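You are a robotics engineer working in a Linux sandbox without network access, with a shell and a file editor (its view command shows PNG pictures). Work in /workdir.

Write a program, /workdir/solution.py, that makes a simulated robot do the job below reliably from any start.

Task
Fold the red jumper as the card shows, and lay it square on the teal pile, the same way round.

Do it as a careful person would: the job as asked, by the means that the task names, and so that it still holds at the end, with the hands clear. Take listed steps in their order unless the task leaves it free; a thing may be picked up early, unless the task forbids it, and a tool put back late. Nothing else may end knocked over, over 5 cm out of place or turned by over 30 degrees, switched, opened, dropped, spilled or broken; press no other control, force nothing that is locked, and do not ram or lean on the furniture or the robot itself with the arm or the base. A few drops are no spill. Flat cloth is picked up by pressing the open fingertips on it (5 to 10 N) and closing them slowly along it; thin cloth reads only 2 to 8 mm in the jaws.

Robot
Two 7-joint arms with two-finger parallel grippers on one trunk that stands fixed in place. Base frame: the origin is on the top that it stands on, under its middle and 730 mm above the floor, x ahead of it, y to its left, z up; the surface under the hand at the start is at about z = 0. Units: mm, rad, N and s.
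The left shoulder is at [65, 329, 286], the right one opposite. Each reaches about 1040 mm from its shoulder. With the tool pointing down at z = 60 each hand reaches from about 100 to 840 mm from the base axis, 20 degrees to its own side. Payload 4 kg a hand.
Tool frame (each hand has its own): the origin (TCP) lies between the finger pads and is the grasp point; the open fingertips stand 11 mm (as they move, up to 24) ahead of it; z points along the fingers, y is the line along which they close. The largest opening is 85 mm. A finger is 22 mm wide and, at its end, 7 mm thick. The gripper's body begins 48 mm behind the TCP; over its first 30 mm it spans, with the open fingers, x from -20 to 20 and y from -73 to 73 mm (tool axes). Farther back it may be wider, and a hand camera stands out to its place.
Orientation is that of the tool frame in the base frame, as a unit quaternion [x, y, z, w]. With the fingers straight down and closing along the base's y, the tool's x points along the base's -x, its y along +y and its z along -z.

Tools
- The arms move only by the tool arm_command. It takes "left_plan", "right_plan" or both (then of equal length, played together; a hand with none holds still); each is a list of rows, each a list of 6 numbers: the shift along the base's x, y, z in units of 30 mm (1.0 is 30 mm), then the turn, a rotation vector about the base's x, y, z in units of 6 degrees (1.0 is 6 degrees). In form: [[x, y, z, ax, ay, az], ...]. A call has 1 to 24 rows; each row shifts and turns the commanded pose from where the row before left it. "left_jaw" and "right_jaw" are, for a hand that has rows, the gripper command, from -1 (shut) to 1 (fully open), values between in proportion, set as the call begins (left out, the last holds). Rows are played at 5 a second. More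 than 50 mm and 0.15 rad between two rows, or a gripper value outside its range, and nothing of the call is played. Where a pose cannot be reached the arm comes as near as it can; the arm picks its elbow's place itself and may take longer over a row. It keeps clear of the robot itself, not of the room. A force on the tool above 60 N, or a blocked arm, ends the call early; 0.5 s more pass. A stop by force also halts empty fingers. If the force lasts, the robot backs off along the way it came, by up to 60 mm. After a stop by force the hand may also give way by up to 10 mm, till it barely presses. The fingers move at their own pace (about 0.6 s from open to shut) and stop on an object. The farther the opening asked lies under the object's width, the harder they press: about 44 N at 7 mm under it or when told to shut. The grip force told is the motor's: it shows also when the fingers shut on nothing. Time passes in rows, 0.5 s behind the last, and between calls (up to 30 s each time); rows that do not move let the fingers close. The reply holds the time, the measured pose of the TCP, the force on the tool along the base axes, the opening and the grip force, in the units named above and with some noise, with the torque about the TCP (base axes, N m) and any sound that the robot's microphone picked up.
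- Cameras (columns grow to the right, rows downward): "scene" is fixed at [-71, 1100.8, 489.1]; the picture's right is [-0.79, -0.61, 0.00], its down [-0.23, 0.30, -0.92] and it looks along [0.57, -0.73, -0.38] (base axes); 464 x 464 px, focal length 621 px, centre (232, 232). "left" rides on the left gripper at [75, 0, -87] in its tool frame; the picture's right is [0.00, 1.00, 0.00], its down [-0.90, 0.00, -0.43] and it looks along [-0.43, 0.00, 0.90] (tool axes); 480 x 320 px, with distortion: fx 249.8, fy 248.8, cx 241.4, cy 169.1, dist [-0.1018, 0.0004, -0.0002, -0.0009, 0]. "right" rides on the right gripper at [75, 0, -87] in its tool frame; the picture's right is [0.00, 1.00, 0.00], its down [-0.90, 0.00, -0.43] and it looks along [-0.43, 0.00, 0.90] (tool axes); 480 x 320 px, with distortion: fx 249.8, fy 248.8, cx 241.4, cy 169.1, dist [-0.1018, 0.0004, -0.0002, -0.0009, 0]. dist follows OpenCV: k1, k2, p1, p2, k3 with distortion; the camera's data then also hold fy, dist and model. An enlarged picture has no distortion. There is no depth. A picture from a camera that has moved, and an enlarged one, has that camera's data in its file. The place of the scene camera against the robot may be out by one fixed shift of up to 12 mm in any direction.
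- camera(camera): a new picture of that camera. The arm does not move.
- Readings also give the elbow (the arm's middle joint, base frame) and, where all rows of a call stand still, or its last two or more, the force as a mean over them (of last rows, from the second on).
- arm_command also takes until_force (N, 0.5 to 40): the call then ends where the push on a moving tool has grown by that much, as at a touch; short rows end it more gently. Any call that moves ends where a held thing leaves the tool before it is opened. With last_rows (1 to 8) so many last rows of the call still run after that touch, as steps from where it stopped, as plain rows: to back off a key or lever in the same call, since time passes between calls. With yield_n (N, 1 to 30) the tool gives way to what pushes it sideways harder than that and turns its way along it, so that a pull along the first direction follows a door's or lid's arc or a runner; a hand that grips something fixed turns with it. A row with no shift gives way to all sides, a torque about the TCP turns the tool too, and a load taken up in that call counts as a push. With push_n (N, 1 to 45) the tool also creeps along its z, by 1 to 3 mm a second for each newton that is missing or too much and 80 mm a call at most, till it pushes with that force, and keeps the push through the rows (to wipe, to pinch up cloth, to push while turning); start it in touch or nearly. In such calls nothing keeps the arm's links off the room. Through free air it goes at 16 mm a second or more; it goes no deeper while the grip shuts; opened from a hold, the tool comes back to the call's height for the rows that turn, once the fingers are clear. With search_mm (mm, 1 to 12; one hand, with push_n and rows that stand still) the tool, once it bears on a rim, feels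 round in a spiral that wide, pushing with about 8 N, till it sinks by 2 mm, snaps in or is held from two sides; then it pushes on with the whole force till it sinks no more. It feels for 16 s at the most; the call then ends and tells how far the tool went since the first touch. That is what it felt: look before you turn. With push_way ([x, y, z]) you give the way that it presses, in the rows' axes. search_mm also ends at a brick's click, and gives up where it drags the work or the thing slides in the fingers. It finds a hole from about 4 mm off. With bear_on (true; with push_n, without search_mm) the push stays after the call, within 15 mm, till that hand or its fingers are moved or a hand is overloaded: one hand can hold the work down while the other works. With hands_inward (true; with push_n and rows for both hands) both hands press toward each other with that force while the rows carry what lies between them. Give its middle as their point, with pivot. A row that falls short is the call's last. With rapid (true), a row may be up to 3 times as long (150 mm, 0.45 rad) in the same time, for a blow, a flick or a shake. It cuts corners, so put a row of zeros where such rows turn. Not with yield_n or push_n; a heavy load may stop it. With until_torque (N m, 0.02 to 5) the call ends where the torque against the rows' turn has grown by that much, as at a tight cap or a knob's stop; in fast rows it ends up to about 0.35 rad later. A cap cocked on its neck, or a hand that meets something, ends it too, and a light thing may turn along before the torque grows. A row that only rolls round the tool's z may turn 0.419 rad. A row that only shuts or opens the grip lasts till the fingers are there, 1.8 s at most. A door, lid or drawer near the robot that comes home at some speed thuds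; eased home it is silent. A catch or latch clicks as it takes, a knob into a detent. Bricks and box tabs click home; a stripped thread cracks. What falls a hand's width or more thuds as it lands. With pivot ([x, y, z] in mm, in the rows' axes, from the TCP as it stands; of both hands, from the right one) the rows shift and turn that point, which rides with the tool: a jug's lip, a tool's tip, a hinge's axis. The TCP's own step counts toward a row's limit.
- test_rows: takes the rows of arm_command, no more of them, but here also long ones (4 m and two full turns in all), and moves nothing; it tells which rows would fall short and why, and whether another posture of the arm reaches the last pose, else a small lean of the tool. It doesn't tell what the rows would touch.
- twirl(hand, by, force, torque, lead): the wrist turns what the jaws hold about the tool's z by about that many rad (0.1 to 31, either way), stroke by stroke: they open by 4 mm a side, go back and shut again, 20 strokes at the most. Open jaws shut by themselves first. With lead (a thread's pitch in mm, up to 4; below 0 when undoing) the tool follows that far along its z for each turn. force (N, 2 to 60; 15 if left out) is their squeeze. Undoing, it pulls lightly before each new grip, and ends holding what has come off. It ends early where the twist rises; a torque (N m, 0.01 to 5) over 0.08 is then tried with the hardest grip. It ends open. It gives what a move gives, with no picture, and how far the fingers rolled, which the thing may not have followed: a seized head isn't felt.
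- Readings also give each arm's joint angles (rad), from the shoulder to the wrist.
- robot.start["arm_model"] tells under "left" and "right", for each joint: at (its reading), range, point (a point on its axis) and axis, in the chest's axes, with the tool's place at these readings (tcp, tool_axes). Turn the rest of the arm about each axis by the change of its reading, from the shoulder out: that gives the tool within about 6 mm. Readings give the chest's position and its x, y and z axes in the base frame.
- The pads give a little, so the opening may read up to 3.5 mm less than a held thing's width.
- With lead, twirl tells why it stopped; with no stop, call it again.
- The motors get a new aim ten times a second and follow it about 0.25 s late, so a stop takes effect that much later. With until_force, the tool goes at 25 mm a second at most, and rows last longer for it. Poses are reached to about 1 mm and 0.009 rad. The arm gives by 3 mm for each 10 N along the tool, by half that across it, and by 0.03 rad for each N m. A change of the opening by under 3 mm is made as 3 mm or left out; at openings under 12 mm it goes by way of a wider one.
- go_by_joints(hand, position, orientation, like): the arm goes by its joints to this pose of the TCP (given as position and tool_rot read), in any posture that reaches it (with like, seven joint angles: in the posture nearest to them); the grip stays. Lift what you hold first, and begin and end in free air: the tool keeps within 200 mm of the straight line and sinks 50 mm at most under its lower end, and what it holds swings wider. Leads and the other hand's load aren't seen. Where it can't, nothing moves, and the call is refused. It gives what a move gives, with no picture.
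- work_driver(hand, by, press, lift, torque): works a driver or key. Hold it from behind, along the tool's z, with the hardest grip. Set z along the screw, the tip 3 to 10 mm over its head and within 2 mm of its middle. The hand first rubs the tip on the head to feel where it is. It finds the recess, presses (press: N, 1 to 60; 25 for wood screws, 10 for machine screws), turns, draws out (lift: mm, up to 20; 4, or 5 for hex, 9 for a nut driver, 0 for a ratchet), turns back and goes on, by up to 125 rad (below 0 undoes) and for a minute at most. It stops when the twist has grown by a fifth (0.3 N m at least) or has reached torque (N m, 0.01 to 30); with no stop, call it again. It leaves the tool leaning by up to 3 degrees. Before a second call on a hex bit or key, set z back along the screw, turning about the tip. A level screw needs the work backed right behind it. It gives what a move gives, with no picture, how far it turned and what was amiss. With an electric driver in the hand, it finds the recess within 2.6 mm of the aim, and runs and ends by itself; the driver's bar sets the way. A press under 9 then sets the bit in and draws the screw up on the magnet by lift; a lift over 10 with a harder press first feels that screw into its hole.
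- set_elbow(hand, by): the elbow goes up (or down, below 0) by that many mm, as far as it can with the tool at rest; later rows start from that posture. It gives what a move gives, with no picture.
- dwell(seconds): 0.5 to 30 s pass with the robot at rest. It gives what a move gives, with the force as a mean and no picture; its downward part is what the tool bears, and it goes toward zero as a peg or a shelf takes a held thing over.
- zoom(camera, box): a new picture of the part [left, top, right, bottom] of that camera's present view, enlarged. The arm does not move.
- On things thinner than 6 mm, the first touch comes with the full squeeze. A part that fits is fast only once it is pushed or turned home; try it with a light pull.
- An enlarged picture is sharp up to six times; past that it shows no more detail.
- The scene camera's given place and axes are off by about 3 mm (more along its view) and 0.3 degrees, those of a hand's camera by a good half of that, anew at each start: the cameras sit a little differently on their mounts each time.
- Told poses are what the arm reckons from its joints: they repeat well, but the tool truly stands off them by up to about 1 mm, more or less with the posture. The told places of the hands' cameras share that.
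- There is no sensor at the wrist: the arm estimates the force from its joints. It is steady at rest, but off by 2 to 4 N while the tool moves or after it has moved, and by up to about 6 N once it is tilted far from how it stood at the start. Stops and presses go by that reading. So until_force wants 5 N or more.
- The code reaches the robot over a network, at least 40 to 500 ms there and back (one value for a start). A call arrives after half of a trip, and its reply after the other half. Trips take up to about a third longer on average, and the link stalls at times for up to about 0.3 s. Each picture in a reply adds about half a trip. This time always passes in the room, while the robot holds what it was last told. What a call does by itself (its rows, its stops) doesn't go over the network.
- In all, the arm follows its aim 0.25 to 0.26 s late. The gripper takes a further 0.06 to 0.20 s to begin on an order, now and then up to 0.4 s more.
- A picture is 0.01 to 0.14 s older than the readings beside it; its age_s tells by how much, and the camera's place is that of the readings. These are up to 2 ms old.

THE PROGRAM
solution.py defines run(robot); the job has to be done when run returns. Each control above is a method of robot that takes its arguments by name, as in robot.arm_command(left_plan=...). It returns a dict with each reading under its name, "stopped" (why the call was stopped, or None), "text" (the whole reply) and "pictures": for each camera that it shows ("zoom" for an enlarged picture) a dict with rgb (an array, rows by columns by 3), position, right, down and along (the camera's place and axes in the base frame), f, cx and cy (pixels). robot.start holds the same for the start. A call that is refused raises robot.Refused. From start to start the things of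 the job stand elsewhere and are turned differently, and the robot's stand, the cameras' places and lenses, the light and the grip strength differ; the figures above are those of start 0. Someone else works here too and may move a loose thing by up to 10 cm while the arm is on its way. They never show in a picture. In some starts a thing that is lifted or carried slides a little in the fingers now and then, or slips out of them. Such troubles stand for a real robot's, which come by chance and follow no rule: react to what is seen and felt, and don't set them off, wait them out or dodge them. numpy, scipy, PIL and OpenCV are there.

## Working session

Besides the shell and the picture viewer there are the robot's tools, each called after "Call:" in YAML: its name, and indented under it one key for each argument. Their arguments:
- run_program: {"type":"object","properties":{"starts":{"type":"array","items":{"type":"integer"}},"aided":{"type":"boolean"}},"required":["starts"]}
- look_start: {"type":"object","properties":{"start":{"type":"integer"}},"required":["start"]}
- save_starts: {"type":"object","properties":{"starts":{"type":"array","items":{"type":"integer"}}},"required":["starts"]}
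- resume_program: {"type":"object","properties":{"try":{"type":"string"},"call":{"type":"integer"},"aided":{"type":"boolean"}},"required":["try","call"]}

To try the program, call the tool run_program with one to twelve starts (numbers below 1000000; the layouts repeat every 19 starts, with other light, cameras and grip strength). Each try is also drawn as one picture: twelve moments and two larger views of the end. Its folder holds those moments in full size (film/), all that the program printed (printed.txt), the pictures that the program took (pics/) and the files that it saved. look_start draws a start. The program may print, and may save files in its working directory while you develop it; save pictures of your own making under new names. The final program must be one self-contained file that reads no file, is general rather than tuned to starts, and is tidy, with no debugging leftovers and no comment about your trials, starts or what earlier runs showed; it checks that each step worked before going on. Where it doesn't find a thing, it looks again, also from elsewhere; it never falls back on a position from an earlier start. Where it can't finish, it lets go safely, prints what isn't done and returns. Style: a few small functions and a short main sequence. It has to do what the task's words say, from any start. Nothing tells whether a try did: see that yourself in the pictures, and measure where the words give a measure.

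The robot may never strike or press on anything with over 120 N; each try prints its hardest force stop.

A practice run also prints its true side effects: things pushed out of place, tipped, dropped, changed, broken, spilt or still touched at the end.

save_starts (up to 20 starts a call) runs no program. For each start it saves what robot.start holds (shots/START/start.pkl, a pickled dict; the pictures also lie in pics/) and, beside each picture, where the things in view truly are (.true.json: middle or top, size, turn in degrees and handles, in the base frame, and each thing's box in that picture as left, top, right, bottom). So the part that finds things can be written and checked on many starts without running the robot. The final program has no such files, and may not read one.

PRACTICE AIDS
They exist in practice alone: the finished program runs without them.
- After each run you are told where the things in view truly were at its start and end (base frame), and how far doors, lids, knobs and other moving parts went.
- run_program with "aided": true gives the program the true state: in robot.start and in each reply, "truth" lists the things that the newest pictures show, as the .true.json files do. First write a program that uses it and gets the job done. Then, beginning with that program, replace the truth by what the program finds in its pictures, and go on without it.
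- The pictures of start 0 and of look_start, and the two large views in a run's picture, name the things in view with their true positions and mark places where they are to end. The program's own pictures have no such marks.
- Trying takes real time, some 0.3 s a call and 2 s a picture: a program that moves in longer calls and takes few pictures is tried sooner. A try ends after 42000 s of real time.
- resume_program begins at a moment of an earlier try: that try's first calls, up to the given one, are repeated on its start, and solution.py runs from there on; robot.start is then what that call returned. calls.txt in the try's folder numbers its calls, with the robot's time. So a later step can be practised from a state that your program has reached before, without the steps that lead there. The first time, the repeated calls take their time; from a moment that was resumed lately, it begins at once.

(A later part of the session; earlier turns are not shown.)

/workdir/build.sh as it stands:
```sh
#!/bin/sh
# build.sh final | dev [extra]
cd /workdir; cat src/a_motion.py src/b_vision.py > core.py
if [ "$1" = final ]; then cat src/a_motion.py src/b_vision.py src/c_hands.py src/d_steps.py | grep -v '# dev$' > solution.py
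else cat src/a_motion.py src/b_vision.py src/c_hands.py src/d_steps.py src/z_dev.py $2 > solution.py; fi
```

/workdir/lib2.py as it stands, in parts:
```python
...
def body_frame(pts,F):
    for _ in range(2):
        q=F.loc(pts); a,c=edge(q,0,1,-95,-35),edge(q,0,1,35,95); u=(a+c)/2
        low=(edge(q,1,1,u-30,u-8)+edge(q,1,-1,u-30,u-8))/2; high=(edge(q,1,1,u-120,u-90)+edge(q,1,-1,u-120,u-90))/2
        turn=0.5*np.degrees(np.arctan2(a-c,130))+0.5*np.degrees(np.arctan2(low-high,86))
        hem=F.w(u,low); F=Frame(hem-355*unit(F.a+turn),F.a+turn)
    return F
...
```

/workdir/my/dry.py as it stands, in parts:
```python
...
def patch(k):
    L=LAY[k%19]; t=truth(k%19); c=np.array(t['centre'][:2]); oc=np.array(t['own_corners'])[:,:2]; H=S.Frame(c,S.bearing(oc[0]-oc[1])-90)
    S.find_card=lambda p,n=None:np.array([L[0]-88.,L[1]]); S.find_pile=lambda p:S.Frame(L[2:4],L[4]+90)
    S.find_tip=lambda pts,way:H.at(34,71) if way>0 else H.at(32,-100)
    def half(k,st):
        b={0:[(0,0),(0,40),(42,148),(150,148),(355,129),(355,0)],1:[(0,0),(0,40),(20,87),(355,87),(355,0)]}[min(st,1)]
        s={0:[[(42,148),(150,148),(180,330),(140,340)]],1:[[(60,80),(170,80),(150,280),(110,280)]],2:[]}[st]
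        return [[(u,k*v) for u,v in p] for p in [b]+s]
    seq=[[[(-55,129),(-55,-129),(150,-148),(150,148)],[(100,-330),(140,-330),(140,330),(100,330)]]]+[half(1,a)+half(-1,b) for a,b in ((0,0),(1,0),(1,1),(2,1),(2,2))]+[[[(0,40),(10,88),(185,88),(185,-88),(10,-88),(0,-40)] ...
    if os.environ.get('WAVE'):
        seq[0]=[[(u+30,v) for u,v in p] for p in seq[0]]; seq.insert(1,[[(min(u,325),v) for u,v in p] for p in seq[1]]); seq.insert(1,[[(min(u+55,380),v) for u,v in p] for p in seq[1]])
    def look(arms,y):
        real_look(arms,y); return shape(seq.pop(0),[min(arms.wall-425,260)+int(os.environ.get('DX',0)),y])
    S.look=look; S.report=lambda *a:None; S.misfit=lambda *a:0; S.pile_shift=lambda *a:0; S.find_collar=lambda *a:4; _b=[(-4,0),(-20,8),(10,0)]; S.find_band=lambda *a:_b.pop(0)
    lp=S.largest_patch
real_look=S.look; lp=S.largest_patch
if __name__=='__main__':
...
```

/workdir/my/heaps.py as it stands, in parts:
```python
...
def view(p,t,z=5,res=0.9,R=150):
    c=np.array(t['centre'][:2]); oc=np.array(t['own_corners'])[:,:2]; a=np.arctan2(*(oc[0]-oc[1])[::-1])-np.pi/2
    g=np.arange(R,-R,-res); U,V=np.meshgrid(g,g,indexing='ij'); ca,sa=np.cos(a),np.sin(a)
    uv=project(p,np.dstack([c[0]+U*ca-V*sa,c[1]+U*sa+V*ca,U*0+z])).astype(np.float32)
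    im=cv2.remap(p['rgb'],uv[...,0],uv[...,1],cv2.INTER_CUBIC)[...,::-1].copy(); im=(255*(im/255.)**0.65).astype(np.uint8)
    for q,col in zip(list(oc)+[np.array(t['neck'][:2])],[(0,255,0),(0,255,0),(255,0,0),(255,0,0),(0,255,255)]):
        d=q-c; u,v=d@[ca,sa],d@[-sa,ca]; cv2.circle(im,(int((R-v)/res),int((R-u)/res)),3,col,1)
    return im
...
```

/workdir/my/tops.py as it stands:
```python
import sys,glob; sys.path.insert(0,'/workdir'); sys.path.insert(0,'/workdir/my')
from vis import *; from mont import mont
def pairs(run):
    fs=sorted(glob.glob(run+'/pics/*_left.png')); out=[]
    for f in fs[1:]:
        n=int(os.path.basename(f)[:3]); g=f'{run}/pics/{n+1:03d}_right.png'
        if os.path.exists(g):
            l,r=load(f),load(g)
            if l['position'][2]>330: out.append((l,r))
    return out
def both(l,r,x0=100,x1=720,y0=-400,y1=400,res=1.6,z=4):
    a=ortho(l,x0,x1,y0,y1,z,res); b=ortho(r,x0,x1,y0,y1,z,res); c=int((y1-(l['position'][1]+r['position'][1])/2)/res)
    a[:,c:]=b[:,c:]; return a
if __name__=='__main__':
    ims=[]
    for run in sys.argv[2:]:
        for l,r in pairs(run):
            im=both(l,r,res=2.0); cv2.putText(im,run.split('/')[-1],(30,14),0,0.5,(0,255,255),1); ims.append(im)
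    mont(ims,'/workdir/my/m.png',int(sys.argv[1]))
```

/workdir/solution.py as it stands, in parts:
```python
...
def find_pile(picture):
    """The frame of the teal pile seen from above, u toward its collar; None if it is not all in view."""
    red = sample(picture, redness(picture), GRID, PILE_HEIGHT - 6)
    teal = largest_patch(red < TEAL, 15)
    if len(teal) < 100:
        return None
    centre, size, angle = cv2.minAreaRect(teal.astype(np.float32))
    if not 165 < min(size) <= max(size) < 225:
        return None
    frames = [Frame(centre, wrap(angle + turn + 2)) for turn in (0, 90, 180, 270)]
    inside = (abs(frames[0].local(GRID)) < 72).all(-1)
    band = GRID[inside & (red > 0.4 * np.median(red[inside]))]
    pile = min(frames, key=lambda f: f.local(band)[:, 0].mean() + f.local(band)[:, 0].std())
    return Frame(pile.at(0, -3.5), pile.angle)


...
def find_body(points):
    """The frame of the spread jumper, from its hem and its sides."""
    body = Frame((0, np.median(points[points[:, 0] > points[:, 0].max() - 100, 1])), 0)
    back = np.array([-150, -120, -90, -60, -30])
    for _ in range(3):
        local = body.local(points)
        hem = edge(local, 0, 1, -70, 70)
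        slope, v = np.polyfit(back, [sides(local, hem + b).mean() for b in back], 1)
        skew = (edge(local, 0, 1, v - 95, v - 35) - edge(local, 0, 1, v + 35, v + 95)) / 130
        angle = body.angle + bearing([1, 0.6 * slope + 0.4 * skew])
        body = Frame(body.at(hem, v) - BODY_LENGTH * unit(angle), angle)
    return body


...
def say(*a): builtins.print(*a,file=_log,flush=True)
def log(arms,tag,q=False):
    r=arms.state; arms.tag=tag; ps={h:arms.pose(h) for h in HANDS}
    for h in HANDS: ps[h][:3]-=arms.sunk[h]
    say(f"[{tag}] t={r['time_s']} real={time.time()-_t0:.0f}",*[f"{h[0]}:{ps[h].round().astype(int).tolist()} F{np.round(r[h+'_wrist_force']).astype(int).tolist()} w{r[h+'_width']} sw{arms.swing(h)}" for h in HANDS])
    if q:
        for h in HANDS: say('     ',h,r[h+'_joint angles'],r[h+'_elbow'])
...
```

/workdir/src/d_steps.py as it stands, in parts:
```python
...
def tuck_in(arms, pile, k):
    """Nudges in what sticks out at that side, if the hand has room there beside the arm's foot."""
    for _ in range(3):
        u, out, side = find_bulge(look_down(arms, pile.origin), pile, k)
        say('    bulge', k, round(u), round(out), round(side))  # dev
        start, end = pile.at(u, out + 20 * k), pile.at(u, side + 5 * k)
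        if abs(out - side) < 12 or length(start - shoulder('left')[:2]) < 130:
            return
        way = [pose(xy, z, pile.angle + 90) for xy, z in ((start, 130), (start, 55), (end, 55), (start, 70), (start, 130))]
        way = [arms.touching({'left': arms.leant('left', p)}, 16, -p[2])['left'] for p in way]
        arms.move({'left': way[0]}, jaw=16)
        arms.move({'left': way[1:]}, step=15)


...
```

```bash
cd /workdir && python3 - <<'E'
s=open('my/dry.py').read()
s=s.replace("    lp=S.largest_patch\nreal_look","    _u=[-70,0,65]*2; S.find_bulge=lambda p,pile,k:(_u.pop(0),105*k,84*k)\n    lp=S.largest_patch\nreal_look")
open('my/dry.py','w').write(s)
E
./build.sh dev; for k in 0 1 2 5 6 10 12 17 18; do (Q=1 START=0 python3 my/dry.py $k > /tmp/dry$k.txt 2>&1 &) ; done; Q=1 WAVE=1 DX=-8 START=0 python3 my/dry.py 7 > /tmp/dry7.txt 2>&1; sleep 20; for k in 0 1 2 5 6 7 10 12 17 18; do echo "== $k: $(sed -n '/band 10/,$p' /tmp/dry$k.txt | tail -n +2 | cut -c1-150 | tr -s ' ' | tr '\n' ';')"; done
```

```text
== 0:  bulge 1 -70 105 84; bulge 1 0 105 84; bulge 1 65 105 84; bulge -1 -70 -105 -84; bulge -1 0 -105 -84; KIN left [322. 492. 154.] [322. 492. 464.] 356 [ 0.45 0.73 1.54 2.17 -0.83 1.12 -0.32] gap 127 []; elbow left -50 -> -45 [322. 492. 464.] cost 0 gap 156; KIN left [322. 492. 79.] [322. 492. 389.] 325 [ 0.28 0.78 1.25 2.27 -1.03 0.89 -0.19] gap 122 []; elbow left -45 -> -39 [322. 492. 389.] cost 0 gap 151; bulge -1 65 -105 -84;rows 898;
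== 1:  bulge 1 -70 105 84; bulge 1 0 105 84; bulge 1 65 105 84; bulge -1 -70 -105 -84; bulge -1 0 -105 -84; bulge -1 65 -105 -84;rows 897;
== 2:  bulge 1 -70 105 84; bulge 1 0 105 84; bulge 1 65 105 84; bulge -1 -70 -105 -84;rows 845;
== 5:  bulge 1 -70 105 84; bulge 1 0 105 84; bulge 1 65 105 84; bulge -1 -70 -105 -84; bulge -1 0 -105 -84; bulge -1 65 -105 -84;rows 894;
== 6:  bulge 1 -70 105 84; bulge 1 0 105 84; bulge 1 65 105 84; bulge -1 -70 -105 -84; bulge -1 0 -105 -84; bulge -1 65 -105 -84;rows 897;
== 7:  bulge 1 -70 105 84; bulge 1 0 105 84; bulge 1 65 105 84; bulge -1 -70 -105 -84;rows 909;
== 10:  bulge 1 -70 105 84; bulge 1 0 105 84; bulge 1 65 105 84; bulge -1 -70 -105 -84; bulge -1 0 -105 -84; bulge -1 65 -105 -84;rows 944;
== 12:  bulge 1 -70 105 84; bulge 1 0 105 84; bulge 1 65 105 84; bulge -1 -70 -105 -84;rows 847;
== 17:  bulge 1 -70 105 84; bulge 1 0 105 84; bulge 1 65 105 84; bulge -1 -70 -105 -84; bulge -1 0 -105 -84; bulge -1 65 -105 -84;rows 926;
== 18:  bulge 1 -70 105 84; bulge 1 0 105 84; bulge 1 65 105 84; bulge -1 -70 -105 -84; bulge -1 0 -105 -84; bulge -1 65 -105 -84;rows 905;
```

```bash
cd /workdir && sed -i "s/say('    bulge', k, round(u), round(out), round(side))/say('    bulge', k, round(u), round(out), round(side), 'sw', arms.swing('left'))/" src/d_steps.py; ./build.sh dev; for k in 0 1 2 5 6 9 10 12 14 17 18; do (Q=1 START=0 python3 my/dry.py $k > /tmp/dry$k.txt 2>&1 &) ; done; Q=1 WAVE=1 DX=-8 START=0 python3 my/dry.py 7 > /tmp/dry7.txt 2>&1; sleep 15; for k in 0 1 2 5 6 7 9 10 12 14 17 18; do echo "== $k: $(grep -o 'sw .*' /tmp/dry$k.txt | tr '\n' ';')"; done
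```

```text
== 0: sw -33;sw -35;sw -32;sw -35;sw -35;sw -28;
== 1: sw 0;sw 0;sw 0;sw 0;sw 10;sw 34;
== 2: sw -27;sw -26;sw -39;sw -51;
== 5: sw 32;sw 22;sw 15;sw 10;sw 22;sw 35;
== 6: sw 13;sw 12;sw 5;sw 6;sw -1;sw -8;
== 7: sw 39;sw 37;sw 38;sw 40;
== 9: sw -38;sw -47;sw -54;sw -60;sw -61;sw -62;
== 10: sw 25;sw 32;sw 34;sw 34;sw 25;sw 27;
== 12: sw 14;sw 10;sw 13;sw 19;
== 14: sw -35;sw -50;sw -59;sw -65;sw -68;sw -51;
== 17: sw 0;sw 0;sw 0;sw 0;sw 0;sw 0;
== 18: sw 13;sw 9;sw 14;sw 18;sw 36;sw 36;
```

```bash
cd /workdir && python3 - <<'E'
import sys; sys.path.insert(0,'my'); from ed import *
sub(D,"""    for _ in range(3):
        u, out, side""","""    for _ in range(2):
        u, out, side""")
sub(B,'''    """The frame of the teal pile seen from above, u toward its collar; None if it is not all in view."""''','''    """The frame of the teal pile's top seen from above, u toward its collar; None if it is not all in view."""''')
E
./build.sh dev; Q=1 START=0 python3 my/dry.py 13 | tail -3; ./build.sh final && grep -c "say(\|log(arms\|# dev" solution.py; cp solution.py old/solution050.py; cp -r src old/src050; python3 -c "import solution"; sed -n '/^def tuck_in/,/^def spread_flat/p' solution.py
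```

```text
   KIN left [258. 555.  79.] [258. 555. 389.] 317 [ 0.05  0.99  1.5   2.3  -1.15  1.15  0.57] gap 105 []
   KIN left [258. 519. 130.] [258. 519. 440.] 314 [ 0.24  0.91  1.7   2.31 -0.98  1.23  0.43] gap 80 []
rows 848
0
def tuck_in(arms, pile, k):
    """Nudges in what sticks out at that side, if the hand has room there beside the arm's foot."""
    for _ in range(2):
        u, out, side = find_bulge(look_down(arms, pile.origin), pile, k)
        start, end = pile.at(u, out + 20 * k), pile.at(u, side + 5 * k)
        if abs(out - side) < 12 or length(start - shoulder('left')[:2]) < 130:
            return
        way = [pose(xy, z, pile.angle + 90) for xy, z in ((start, 130), (start, 55), (end, 55), (start, 70), (start, 130))]
        way = [arms.touching({'left': arms.leant('left', p)}, 16, -p[2])['left'] for p in way]
        arms.move({'left': way[0]}, jaw=16)
        arms.move({'left': way[1:]}, step=15)


# ---------------------------------------------------------------- the job

def spread_flat(arms, line):
```

Call:
run_program:
  starts: [1755,1774,1793,1682,1683,1684,1685,1686,1687,1688,1689,1690]

```text
start 1755: the program ran to its end; ended at 644 s after 311 calls; force stops 0; side effects: none; picture: runs/050_start1755/film.png
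truly, at the start (base frame, mm): red jumper middle [355.0, 73.0, 24.0], its own corners (two of the hem, then the upper outer ends) [[355.0, 171.0, 5.0], [455.0, -1.0, 3.0], [386.0, 34.0, 9.0], [302.0, 60.0, 3.0]], the middle of its top edge [417.0, 106.0, 1.0], 20% lying open; folding card middle [459.0, 474.0, 133.0], turned -92.0 degrees; folded teal jumper middle [186.0, 491.0, 38.0], turned -83.0 degrees; folded teal jumper middle [189.0, 505.0, 13.0], turned -85.0 degrees
truly, at the end (base frame, mm): red jumper middle [167.0, 486.0, 66.0], its own corners (two of the hem, then the upper outer ends) [[133.0, 430.0, 67.0], [139.0, 473.0, 70.0], [217.0, 465.0, 58.0], [217.0, 523.0, 61.0]], the middle of its top edge [283.0, 501.0, 55.0], 23% lying open; folded teal jumper middle [190.0, 488.0, 38.0], turned -84.0 degrees; folded teal jumper middle [192.0, 501.0, 13.0], turned -87.0 degrees; folding card middle [460.0, 474.0, 133.0], turned -92.0 degrees

start 1774: the program ran to its end; ended at 716 s after 348 calls; force stops 0; side effects: none; picture: runs/050_start1774/film.png
truly, at the start (base frame, mm): red jumper middle [355.0, 73.0, 24.0], its own corners (two of the hem, then the upper outer ends) [[355.0, 171.0, 5.0], [455.0, -1.0, 3.0], [386.0, 34.0, 9.0], [302.0, 60.0, 3.0]], the middle of its top edge [417.0, 106.0, 1.0], 20% lying open; folding card middle [459.0, 474.0, 133.0], turned -92.0 degrees; folded teal jumper middle [186.0, 491.0, 38.0], turned -83.0 degrees; folded teal jumper middle [189.0, 505.0, 13.0], turned -85.0 degrees
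truly, at the end (base frame, mm): red jumper middle [166.0, 489.0, 66.0], its own corners (two of the hem, then the upper outer ends) [[197.0, 457.0, 65.0], [138.0, 474.0, 66.0], [209.0, 391.0, 39.0], [218.0, 556.0, 61.0]], the middle of its top edge [273.0, 502.0, 54.0], 23% lying open; folded teal jumper middle [186.0, 491.0, 38.0], turned -83.0 degrees; folded teal jumper middle [189.0, 505.0, 13.0], turned -85.0 degrees; folding card middle [460.0, 474.0, 133.0], turned -91.0 degrees

start 1793: the program ran to its end; ended at 661 s after 348 calls; force stops 0; side effects: none; picture: runs/050_start1793/film.png
truly, at the start (base frame, mm): red jumper middle [355.0, 73.0, 24.0], its own corners (two of the hem, then the upper outer ends) [[355.0, 171.0, 5.0], [455.0, -1.0, 3.0], [386.0, 34.0, 9.0], [302.0, 60.0, 3.0]], the middle of its top edge [417.0, 106.0, 1.0], 20% lying open; folding card middle [459.0, 474.0, 133.0], turned -92.0 degrees; folded teal jumper middle [186.0, 491.0, 38.0], turned -83.0 degrees; folded teal jumper middle [189.0, 505.0, 13.0], turned -85.0 degrees; loom project board middle [340.0, 255.0, -197.0], turned -90.0 degrees
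truly, at the end (base frame, mm): red jumper middle [158.0, 491.0, 66.0], its own corners (two of the hem, then the upper outer ends) [[112.0, 456.0, 67.0], [146.0, 478.0, 68.0], [227.0, 452.0, 65.0], [182.0, 514.0, 59.0]], the middle of its top edge [267.0, 501.0, 53.0], 22% lying open; folded teal jumper middle [187.0, 491.0, 38.0], turned -83.0 degrees; folded teal jumper middle [189.0, 505.0, 13.0], turned -85.0 degrees; folding card middle [459.0, 474.0, 133.0], turned -92.0 degrees; loom project board middle [340.0, 255.0, -197.0], turned -90.0 degrees

start 1682: the program ran to its end; ended at 551 s after 254 calls; force stops 0; side effects: none; picture: runs/050_start1682/film.png
truly, at the start (base frame, mm): red jumper middle [417.0, 257.0, 24.0], its own corners (two of the hem, then the upper outer ends) [[463.0, 343.0, 5.0], [471.0, 146.0, 3.0], [426.0, 208.0, 9.0], [364.0, 271.0, 3.0]], the middle of its top edge [487.0, 257.0, 1.0], 20% lying open; collar stand middle [510.0, 262.0, 641.0], turned -90.0 degrees; crank wheel middle [480.0, 435.0, 654.0], turned -90.0 degrees
truly, at the end (base frame, mm): red jumper middle [203.0, 660.0, 65.0], its own corners (two of the hem, then the upper outer ends) [[168.0, 634.0, 70.0], [189.0, 668.0, 66.0], [229.0, 603.0, 57.0], [289.0, 685.0, 61.0]], the middle of its top edge [297.0, 597.0, 56.0], 23% lying open; folded teal jumper middle [229.0, 645.0, 38.0], turned -122.0 degrees; folded teal jumper middle [236.0, 647.0, 13.0], turned -125.0 degrees; folding card middle [509.0, 670.0, 133.0], turned -90.0 degrees; ball winder base middle [475.0, 665.0, 679.0], turned -90.0 degrees; winder project board middle [520.0, 660.0, 644.0], turned -90.0 degrees; crank wheel middle [480.0, 435.0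, 654.0], turned -90.0 degrees

start 1683: the program ran to its end; ended at 370 s after 173 calls; force stops 0; side effects: none; picture: runs/050_start1683/film.png
truly, at the start (base frame, mm): red jumper middle [429.0, -15.0, 24.0], its own corners (two of the hem, then the upper outer ends) [[421.0, 82.0, 5.0], [534.0, -80.0, 3.0], [462.0, -51.0, 9.0], [377.0, -32.0, 3.0]], the middle of its top edge [488.0, 23.0, 1.0], 20% lying open; folded teal jumper middle [336.0, 388.0, 38.0], turned -93.0 degrees; folding card middle [607.0, 362.0, 133.0], turned -89.0 degrees; folded teal jumper middle [345.0, 395.0, 13.0], turned -95.0 degrees
truly, at the end (base frame, mm): red jumper middle [311.0, 396.0, 67.0], its own corners (two of the hem, then the upper outer ends) [[267.0, 363.0, 64.0], [308.0, 390.0, 72.0], [353.0, 375.0, 67.0], [366.0, 422.0, 62.0]], the middle of its top edge [424.0, 390.0, 53.0], 22% lying open; folded teal jumper middle [336.0, 388.0, 38.0], turned -93.0 degrees; folded teal jumper middle [345.0, 395.0, 13.0], turned -95.0 degrees; folding card middle [607.0, 362.0, 133.0], turned -89.0 degrees

start 1684: the program ran to its end; ended at 396 s after 186 calls; force stops 0; side effects: none; picture: runs/050_start1684/film.png
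truly, at the start (base frame, mm): red jumper middle [394.0, -89.0, 24.0], its own corners (two of the hem, then the upper outer ends) [[406.0, 8.0, 5.0], [483.0, -174.0, 3.0], [419.0, -131.0, 9.0], [339.0, -95.0, 3.0]], the middle of its top edge [459.0, -64.0, 1.0], 20% lying open; folding card middle [555.0, 346.0, 133.0], turned -90.0 degrees; folded teal jumper middle [272.0, 388.0, 38.0], turned -111.0 degrees; folded teal jumper middle [276.0, 392.0, 13.0], turned -114.0 degrees
truly, at the end (base frame, mm): red jumper middle [251.0, 388.0, 67.0], its own corners (two of the hem, then the upper outer ends) [[240.0, 352.0, 70.0], [212.0, 401.0, 68.0], [303.0, 332.0, 68.0], [297.0, 386.0, 62.0]], the middle of its top edge [350.0, 355.0, 55.0], 21% lying open; folded teal jumper middle [272.0, 388.0, 38.0], turned -111.0 degrees; folded teal jumper middle [276.0, 392.0, 13.0], turned -114.0 degrees; folding card middle [555.0, 346.0, 133.0], turned -90.0 degrees

start 1685: the program ran to its end; ended at 475 s after 235 calls; force stops 0; side effects: none; picture: runs/050_start1685/film.png
truly, at the start (base frame, mm): red jumper middle [481.0, 312.0, 24.0], its own corners (two of the hem, then the upper outer ends) [[479.0, 410.0, 5.0], [582.0, 241.0, 3.0], [512.0, 274.0, 9.0], [428.0, 298.0, 3.0]], the middle of its top edge [542.0, 346.0, 1.0], 20% lying open; folding card middle [605.0, 684.0, 133.0], turned -88.0 degrees; folded teal jumper middle [328.0, 644.0, 38.0], turned -90.0 degrees; folded teal jumper middle [335.0, 652.0, 13.0], turned -93.0 degrees
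truly, at the end (base frame, mm): red jumper middle [303.0, 651.0, 66.0], its own corners (two of the hem, then the upper outer ends) [[254.0, 609.0, 58.0], [278.0, 652.0, 65.0], [377.0, 618.0, 59.0], [363.0, 690.0, 57.0]], the middle of its top edge [413.0, 637.0, 56.0], 23% lying open; folded teal jumper middle [328.0, 644.0, 38.0], turned -90.0 degrees; folded teal jumper middle [335.0, 652.0, 13.0], turned -93.0 degrees; folding card middle [605.0, 684.0, 133.0], turned -88.0 degrees

start 1686: the program ran to its end; ended at 464 s after 247 calls; force stops 0; side effects: none; picture: runs/050_start1686/film.png
truly, at the start (base frame, mm): red jumper middle [441.0, 191.0, 24.0], its own corners (two of the hem, then the upper outer ends) [[473.0, 283.0, 5.0], [511.0, 89.0, 3.0], [457.0, 144.0, 9.0], [387.0, 196.0, 3.0]], the middle of its top edge [510.0, 201.0, 1.0], 20% lying open; folded teal jumper middle [278.0, 641.0, 38.0], turned -123.0 degrees; folding card middle [561.0, 670.0, 133.0], turned -88.0 degrees; folded teal jumper middle [285.0, 643.0, 13.0], turned -125.0 degrees
truly, at the end (base frame, mm): red jumper middle [266.0, 654.0, 66.0], its own corners (two of the hem, then the upper outer ends) [[226.0, 666.0, 69.0], [257.0, 663.0, 74.0], [297.0, 587.0, 60.0], [334.0, 671.0, 61.0]], the middle of its top edge [354.0, 600.0, 59.0], 22% lying open; folded teal jumper middle [278.0, 641.0, 38.0], turned -123.0 degrees; folded teal jumper middle [285.0, 643.0, 13.0], turned -125.0 degrees; folding card middle [561.0, 670.0, 133.0], turned -88.0 degrees

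start 1687: the program ran to its end; ended at 401 s after 162 calls; force stops 0; side effects: none; picture: runs/050_start1687/film.png
truly, at the start (base frame, mm): red jumper middle [530.0, -53.0, 24.0], its own corners (two of the hem, then the upper outer ends) [[553.0, 42.0, 5.0], [610.0, -147.0, 3.0], [550.0, -98.0, 9.0], [475.0, -53.0, 3.0]], the middle of its top edge [598.0, -35.0, 1.0], 20% lying open; folded teal jumper middle [320.0, 397.0, 38.0], turned -109.0 degrees; folded teal jumper middle [324.0, 402.0, 13.0], turned -112.0 degrees
truly, at the end (base frame, mm): red jumper middle [304.0, 407.0, 66.0], its own corners (two of the hem, then the upper outer ends) [[266.0, 376.0, 71.0], [295.0, 408.0, 72.0], [334.0, 358.0, 56.0], [371.0, 465.0, 57.0]], the middle of its top edge [401.0, 374.0, 55.0], 22% lying open; folded teal jumper middle [324.0, 395.0, 38.0], turned -110.0 degrees; folded teal jumper middle [328.0, 400.0, 13.0], turned -113.0 degrees; folding card middle [606.0, 445.0, 133.0], turned -93.0 degrees

start 1688: the program ran to its end; ended at 349 s after 159 calls; force stops 0; side effects: none; picture: runs/050_start1688/film.png
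truly, at the start (base frame, mm): red jumper middle [496.0, 22.0, 24.0], its own corners (two of the hem, then the upper outer ends) [[505.0, 120.0, 5.0], [588.0, -60.0, 3.0], [522.0, -19.0, 9.0], [442.0, 15.0, 3.0]], the middle of its top edge [560.0, 49.0, 1.0], 20% lying open; folding card middle [604.0, 428.0, 133.0], turned -89.0 degrees; folded teal jumper middle [323.0, 444.0, 38.0], turned -90.0 degrees; folded teal jumper middle [329.0, 452.0, 13.0], turned -92.0 degrees
truly, at the end (base frame, mm): red jumper middle [301.0, 444.0, 66.0], its own corners (two of the hem, then the upper outer ends) [[270.0, 430.0, 75.0], [295.0, 443.0, 69.0], [353.0, 427.0, 60.0], [360.0, 482.0, 60.0]], the middle of its top edge [410.0, 436.0, 56.0], 22% lying open; folded teal jumper middle [323.0, 444.0, 38.0], turned -90.0 degrees; folded teal jumper middle [329.0, 452.0, 13.0], turned -92.0 degrees; folding card middle [604.0, 428.0, 133.0], turned -89.0 degrees

start 1689: the program ran to its end; ended at 354 s after 176 calls; force stops 0; side effects: none; picture: runs/050_start1689/film.png
truly, at the start (base frame, mm): red jumper middle [502.0, 233.0, 24.0], its own corners (two of the hem, then the upper outer ends) [[504.0, 331.0, 5.0], [601.0, 158.0, 3.0], [532.0, 194.0, 9.0], [449.0, 221.0, 3.0]], the middle of its top edge [564.0, 265.0, 1.0], 20% lying open; folding card middle [609.0, 620.0, 133.0], turned -90.0 degrees; folded teal jumper middle [328.0, 685.0, 38.0], turned -115.0 degrees; folded teal jumper middle [332.0, 688.0, 13.0], turned -118.0 degrees
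truly, at the end (base frame, mm): red jumper middle [312.0, 693.0, 67.0], its own corners (two of the hem, then the upper outer ends) [[261.0, 674.0, 63.0], [312.0, 682.0, 69.0], [339.0, 663.0, 66.0], [387.0, 732.0, 54.0]], the middle of its top edge [400.0, 643.0, 53.0], 20% lying open; folded teal jumper middle [328.0, 684.0, 38.0], turned -115.0 degrees; folded teal jumper middle [332.0, 688.0, 13.0], turned -118.0 degrees; folding card middle [609.0, 620.0, 133.0], turned -90.0 degrees

start 1690: the program ran to its end; ended at 380 s after 164 calls; force stops 0; side effects: none; picture: runs/050_start1690/film.png
truly, at the start (base frame, mm): red jumper middle [409.0, 68.0, 24.0], its own corners (two of the hem, then the upper outer ends) [[436.0, 162.0, 5.0], [484.0, -30.0, 3.0], [427.0, 22.0, 9.0], [355.0, 71.0, 3.0]], the middle of its top edge [478.0, 82.0, 1.0], 20% lying open; folded teal jumper middle [285.0, 396.0, 38.0], turned -97.0 degrees; folding card middle [563.0, 459.0, 133.0], turned -89.0 degrees; folded teal jumper middle [293.0, 403.0, 13.0], turned -100.0 degrees
truly, at the end (base frame, mm): red jumper middle [265.0, 397.0, 67.0], its own corners (two of the hem, then the upper outer ends) [[217.0, 393.0, 65.0], [223.0, 425.0, 69.0], [318.0, 359.0, 65.0], [317.0, 462.0, 55.0]], the middle of its top edge [369.0, 389.0, 55.0], 20% lying open; folded teal jumper middle [285.0, 396.0, 38.0], turned -97.0 degrees; folded teal jumper middle [293.0, 403.0, 13.0], turned -100.0 degrees; folding card middle [563.0, 459.0, 133.0], turned -89.0 degrees
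```

```bash
cd /workdir && tail -15 my/ends.txt && cat my/judge.py && ls
```

```text
1665 353 367 56 272 388 -111
1666 417 648 54 328 644 -90
1667 353 598 54 278 641 -123
1669 412 463 64 323 444 -90
1670 416 656 52 328 684 -115
1671 375 389 56 292 393 -100
1672 365 643 61 288 611 -74
1673 401 705 59 336 649 -54
1674 362 382 52 273 412 -119
1675 407 421 58 337 437 -97
1677 365 376 56 289 343 -71
1678 412 312 52 332 267 -67
1679 261 520 53 186 491 -83
1680 422 428 57 348 450 -112
1681 417 692 59 344 674 -83
"""judge.py cols prefix "starts" [idx..]: last look-down in the pile's true end frame (my/ends.txt)"""
import sys,glob,re; sys.path.insert(0,'/workdir'); sys.path.insert(0,'/workdir/my')
from tops import *
from final import rect
import core as S
T={int(l.split()[0]):list(map(float,l.split()[1:])) for l in open('/workdir/my/ends.txt')}; ims=[]; only=sys.argv[3].split()
for run in sorted(glob.glob(f'/workdir/runs/{sys.argv[2]}_*')):
    s=int(run.split('start')[-1])
    if s not in T or (only and str(s) not in only): continue
    t=T[s]; pile=S.Frame(t[3:5],t[5]+90); fs=sorted(glob.glob(run+'/pics/*_left.png'))
    for i in map(int,sys.argv[4:] or [-1]):
        p=load(fs[i]); q=pile.local(S.largest_patch(S.sample(p,S.redness(p),S.GRID,76)>S.RED,15))
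        try: b=np.round(S.find_band(p,pile)); e=[round(S.edge(q,a,k,-70,70)) for a in (0,1) for k in (-1,1)]
        except S.Trouble: b=e=None
        print(s,f'L{s%19}',fs[i][-12:-9],'edges',e,'box',q.min(0).round(),q.max(0).round(),'neck',pile.local(np.array(t[:2])).round(),t[2],'band',b)
        im=rect(p,pile.origin,pile.angle,res=float(os.environ.get('RES',0.85))); cv2.putText(im,f'{s} {fs[i][-12:-9]}',(4,14),0,0.5,(255,0,0),1); ims.append(im)
mont(ims,'/workdir/my/m.png',int(sys.argv[1]))
__pycache__
build.sh
core.py
kin.py
lib.py
lib2.py
my
old
pics
runs
shots
solution.py
src
start0
vis.py
```

```bash
cd /workdir && cat >> my/ends.txt <<E
1755 283 501 55 190 488 -84
1774 273 502 54 186 491 -83
1793 267 501 53 187 491 -83
1682 297 597 56 229 645 -122
1683 424 390 53 336 388 -93
1684 350 355 55 272 388 -111
1685 413 637 56 328 644 -90
1686 354 600 59 278 641 -123
1687 401 374 55 324 395 -110
1688 410 436 56 323 444 -90
1689 400 643 53 328 684 -115
1690 369 389 55 285 396 -97
E
python3 my/judge.py 4 050 ""
```

```text
1682 L10 294 edges [-93, 76, -83, 87] box [-94. -89.] [81. 96.] neck [83. -5.] 56.0 band [-1.  1.]
1683 L11 207 edges [-85, 82, -73, 86] box [-88. -82.] [86. 88.] neck [88.  7.] 53.0 band [5. 2.]
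1684 L12 221 edges [-83, 82, -89, 72] box [-86. -95.] [86. 75.] neck [85. -3.] 55.0 band [2. 3.]
1685 L13 276 edges [-87, 81, -93, 91] box [-88. -92.] [88. 94.] neck [85. -7.] 56.0 band [8. 2.]
1686 L14 287 edges [-82, 84, -82, 81] box [-82. -85.] [86. 82.] neck [86.  7.] 59.0 band [4. 1.]
1687 L15 194 edges [-85, 84, -83, 88] box [-85. -91.] [85. 92.] neck [80.  7.] 55.0 band [0. 5.]
1688 L16 191 edges [-82, 80, -87, 79] box [-89. -92.] [89. 84.] neck [87. -8.] 56.0 band [6. 2.]
1689 L17 210 edges [-79, 79, -83, 78] box [-83. -87.] [89. 86.] neck [83. -7.] 53.0 band [2. 5.]
1690 L18 198 edges [-81, 81, -83, 83] box [-82. -87.] [86. 88.] neck [84.  3.] 55.0 band [5. 2.]
1755 L7 355 edges [-84, 89, -91, 82] box [-85. -94.] [93. 85.] neck [94.  3.] 55.0 band [9. 1.]
1774 L7 395 edges [-78, 87, -88, 90] box [-82. -95.] [94. 94.] neck [88.  0.] 54.0 band [11. -1.]
1793 L7 391 edges [-88, 77, -87, 79] box [-89. -91.] [83. 86.] neck [81.  0.] 53.0 band [-0. -1.]
```

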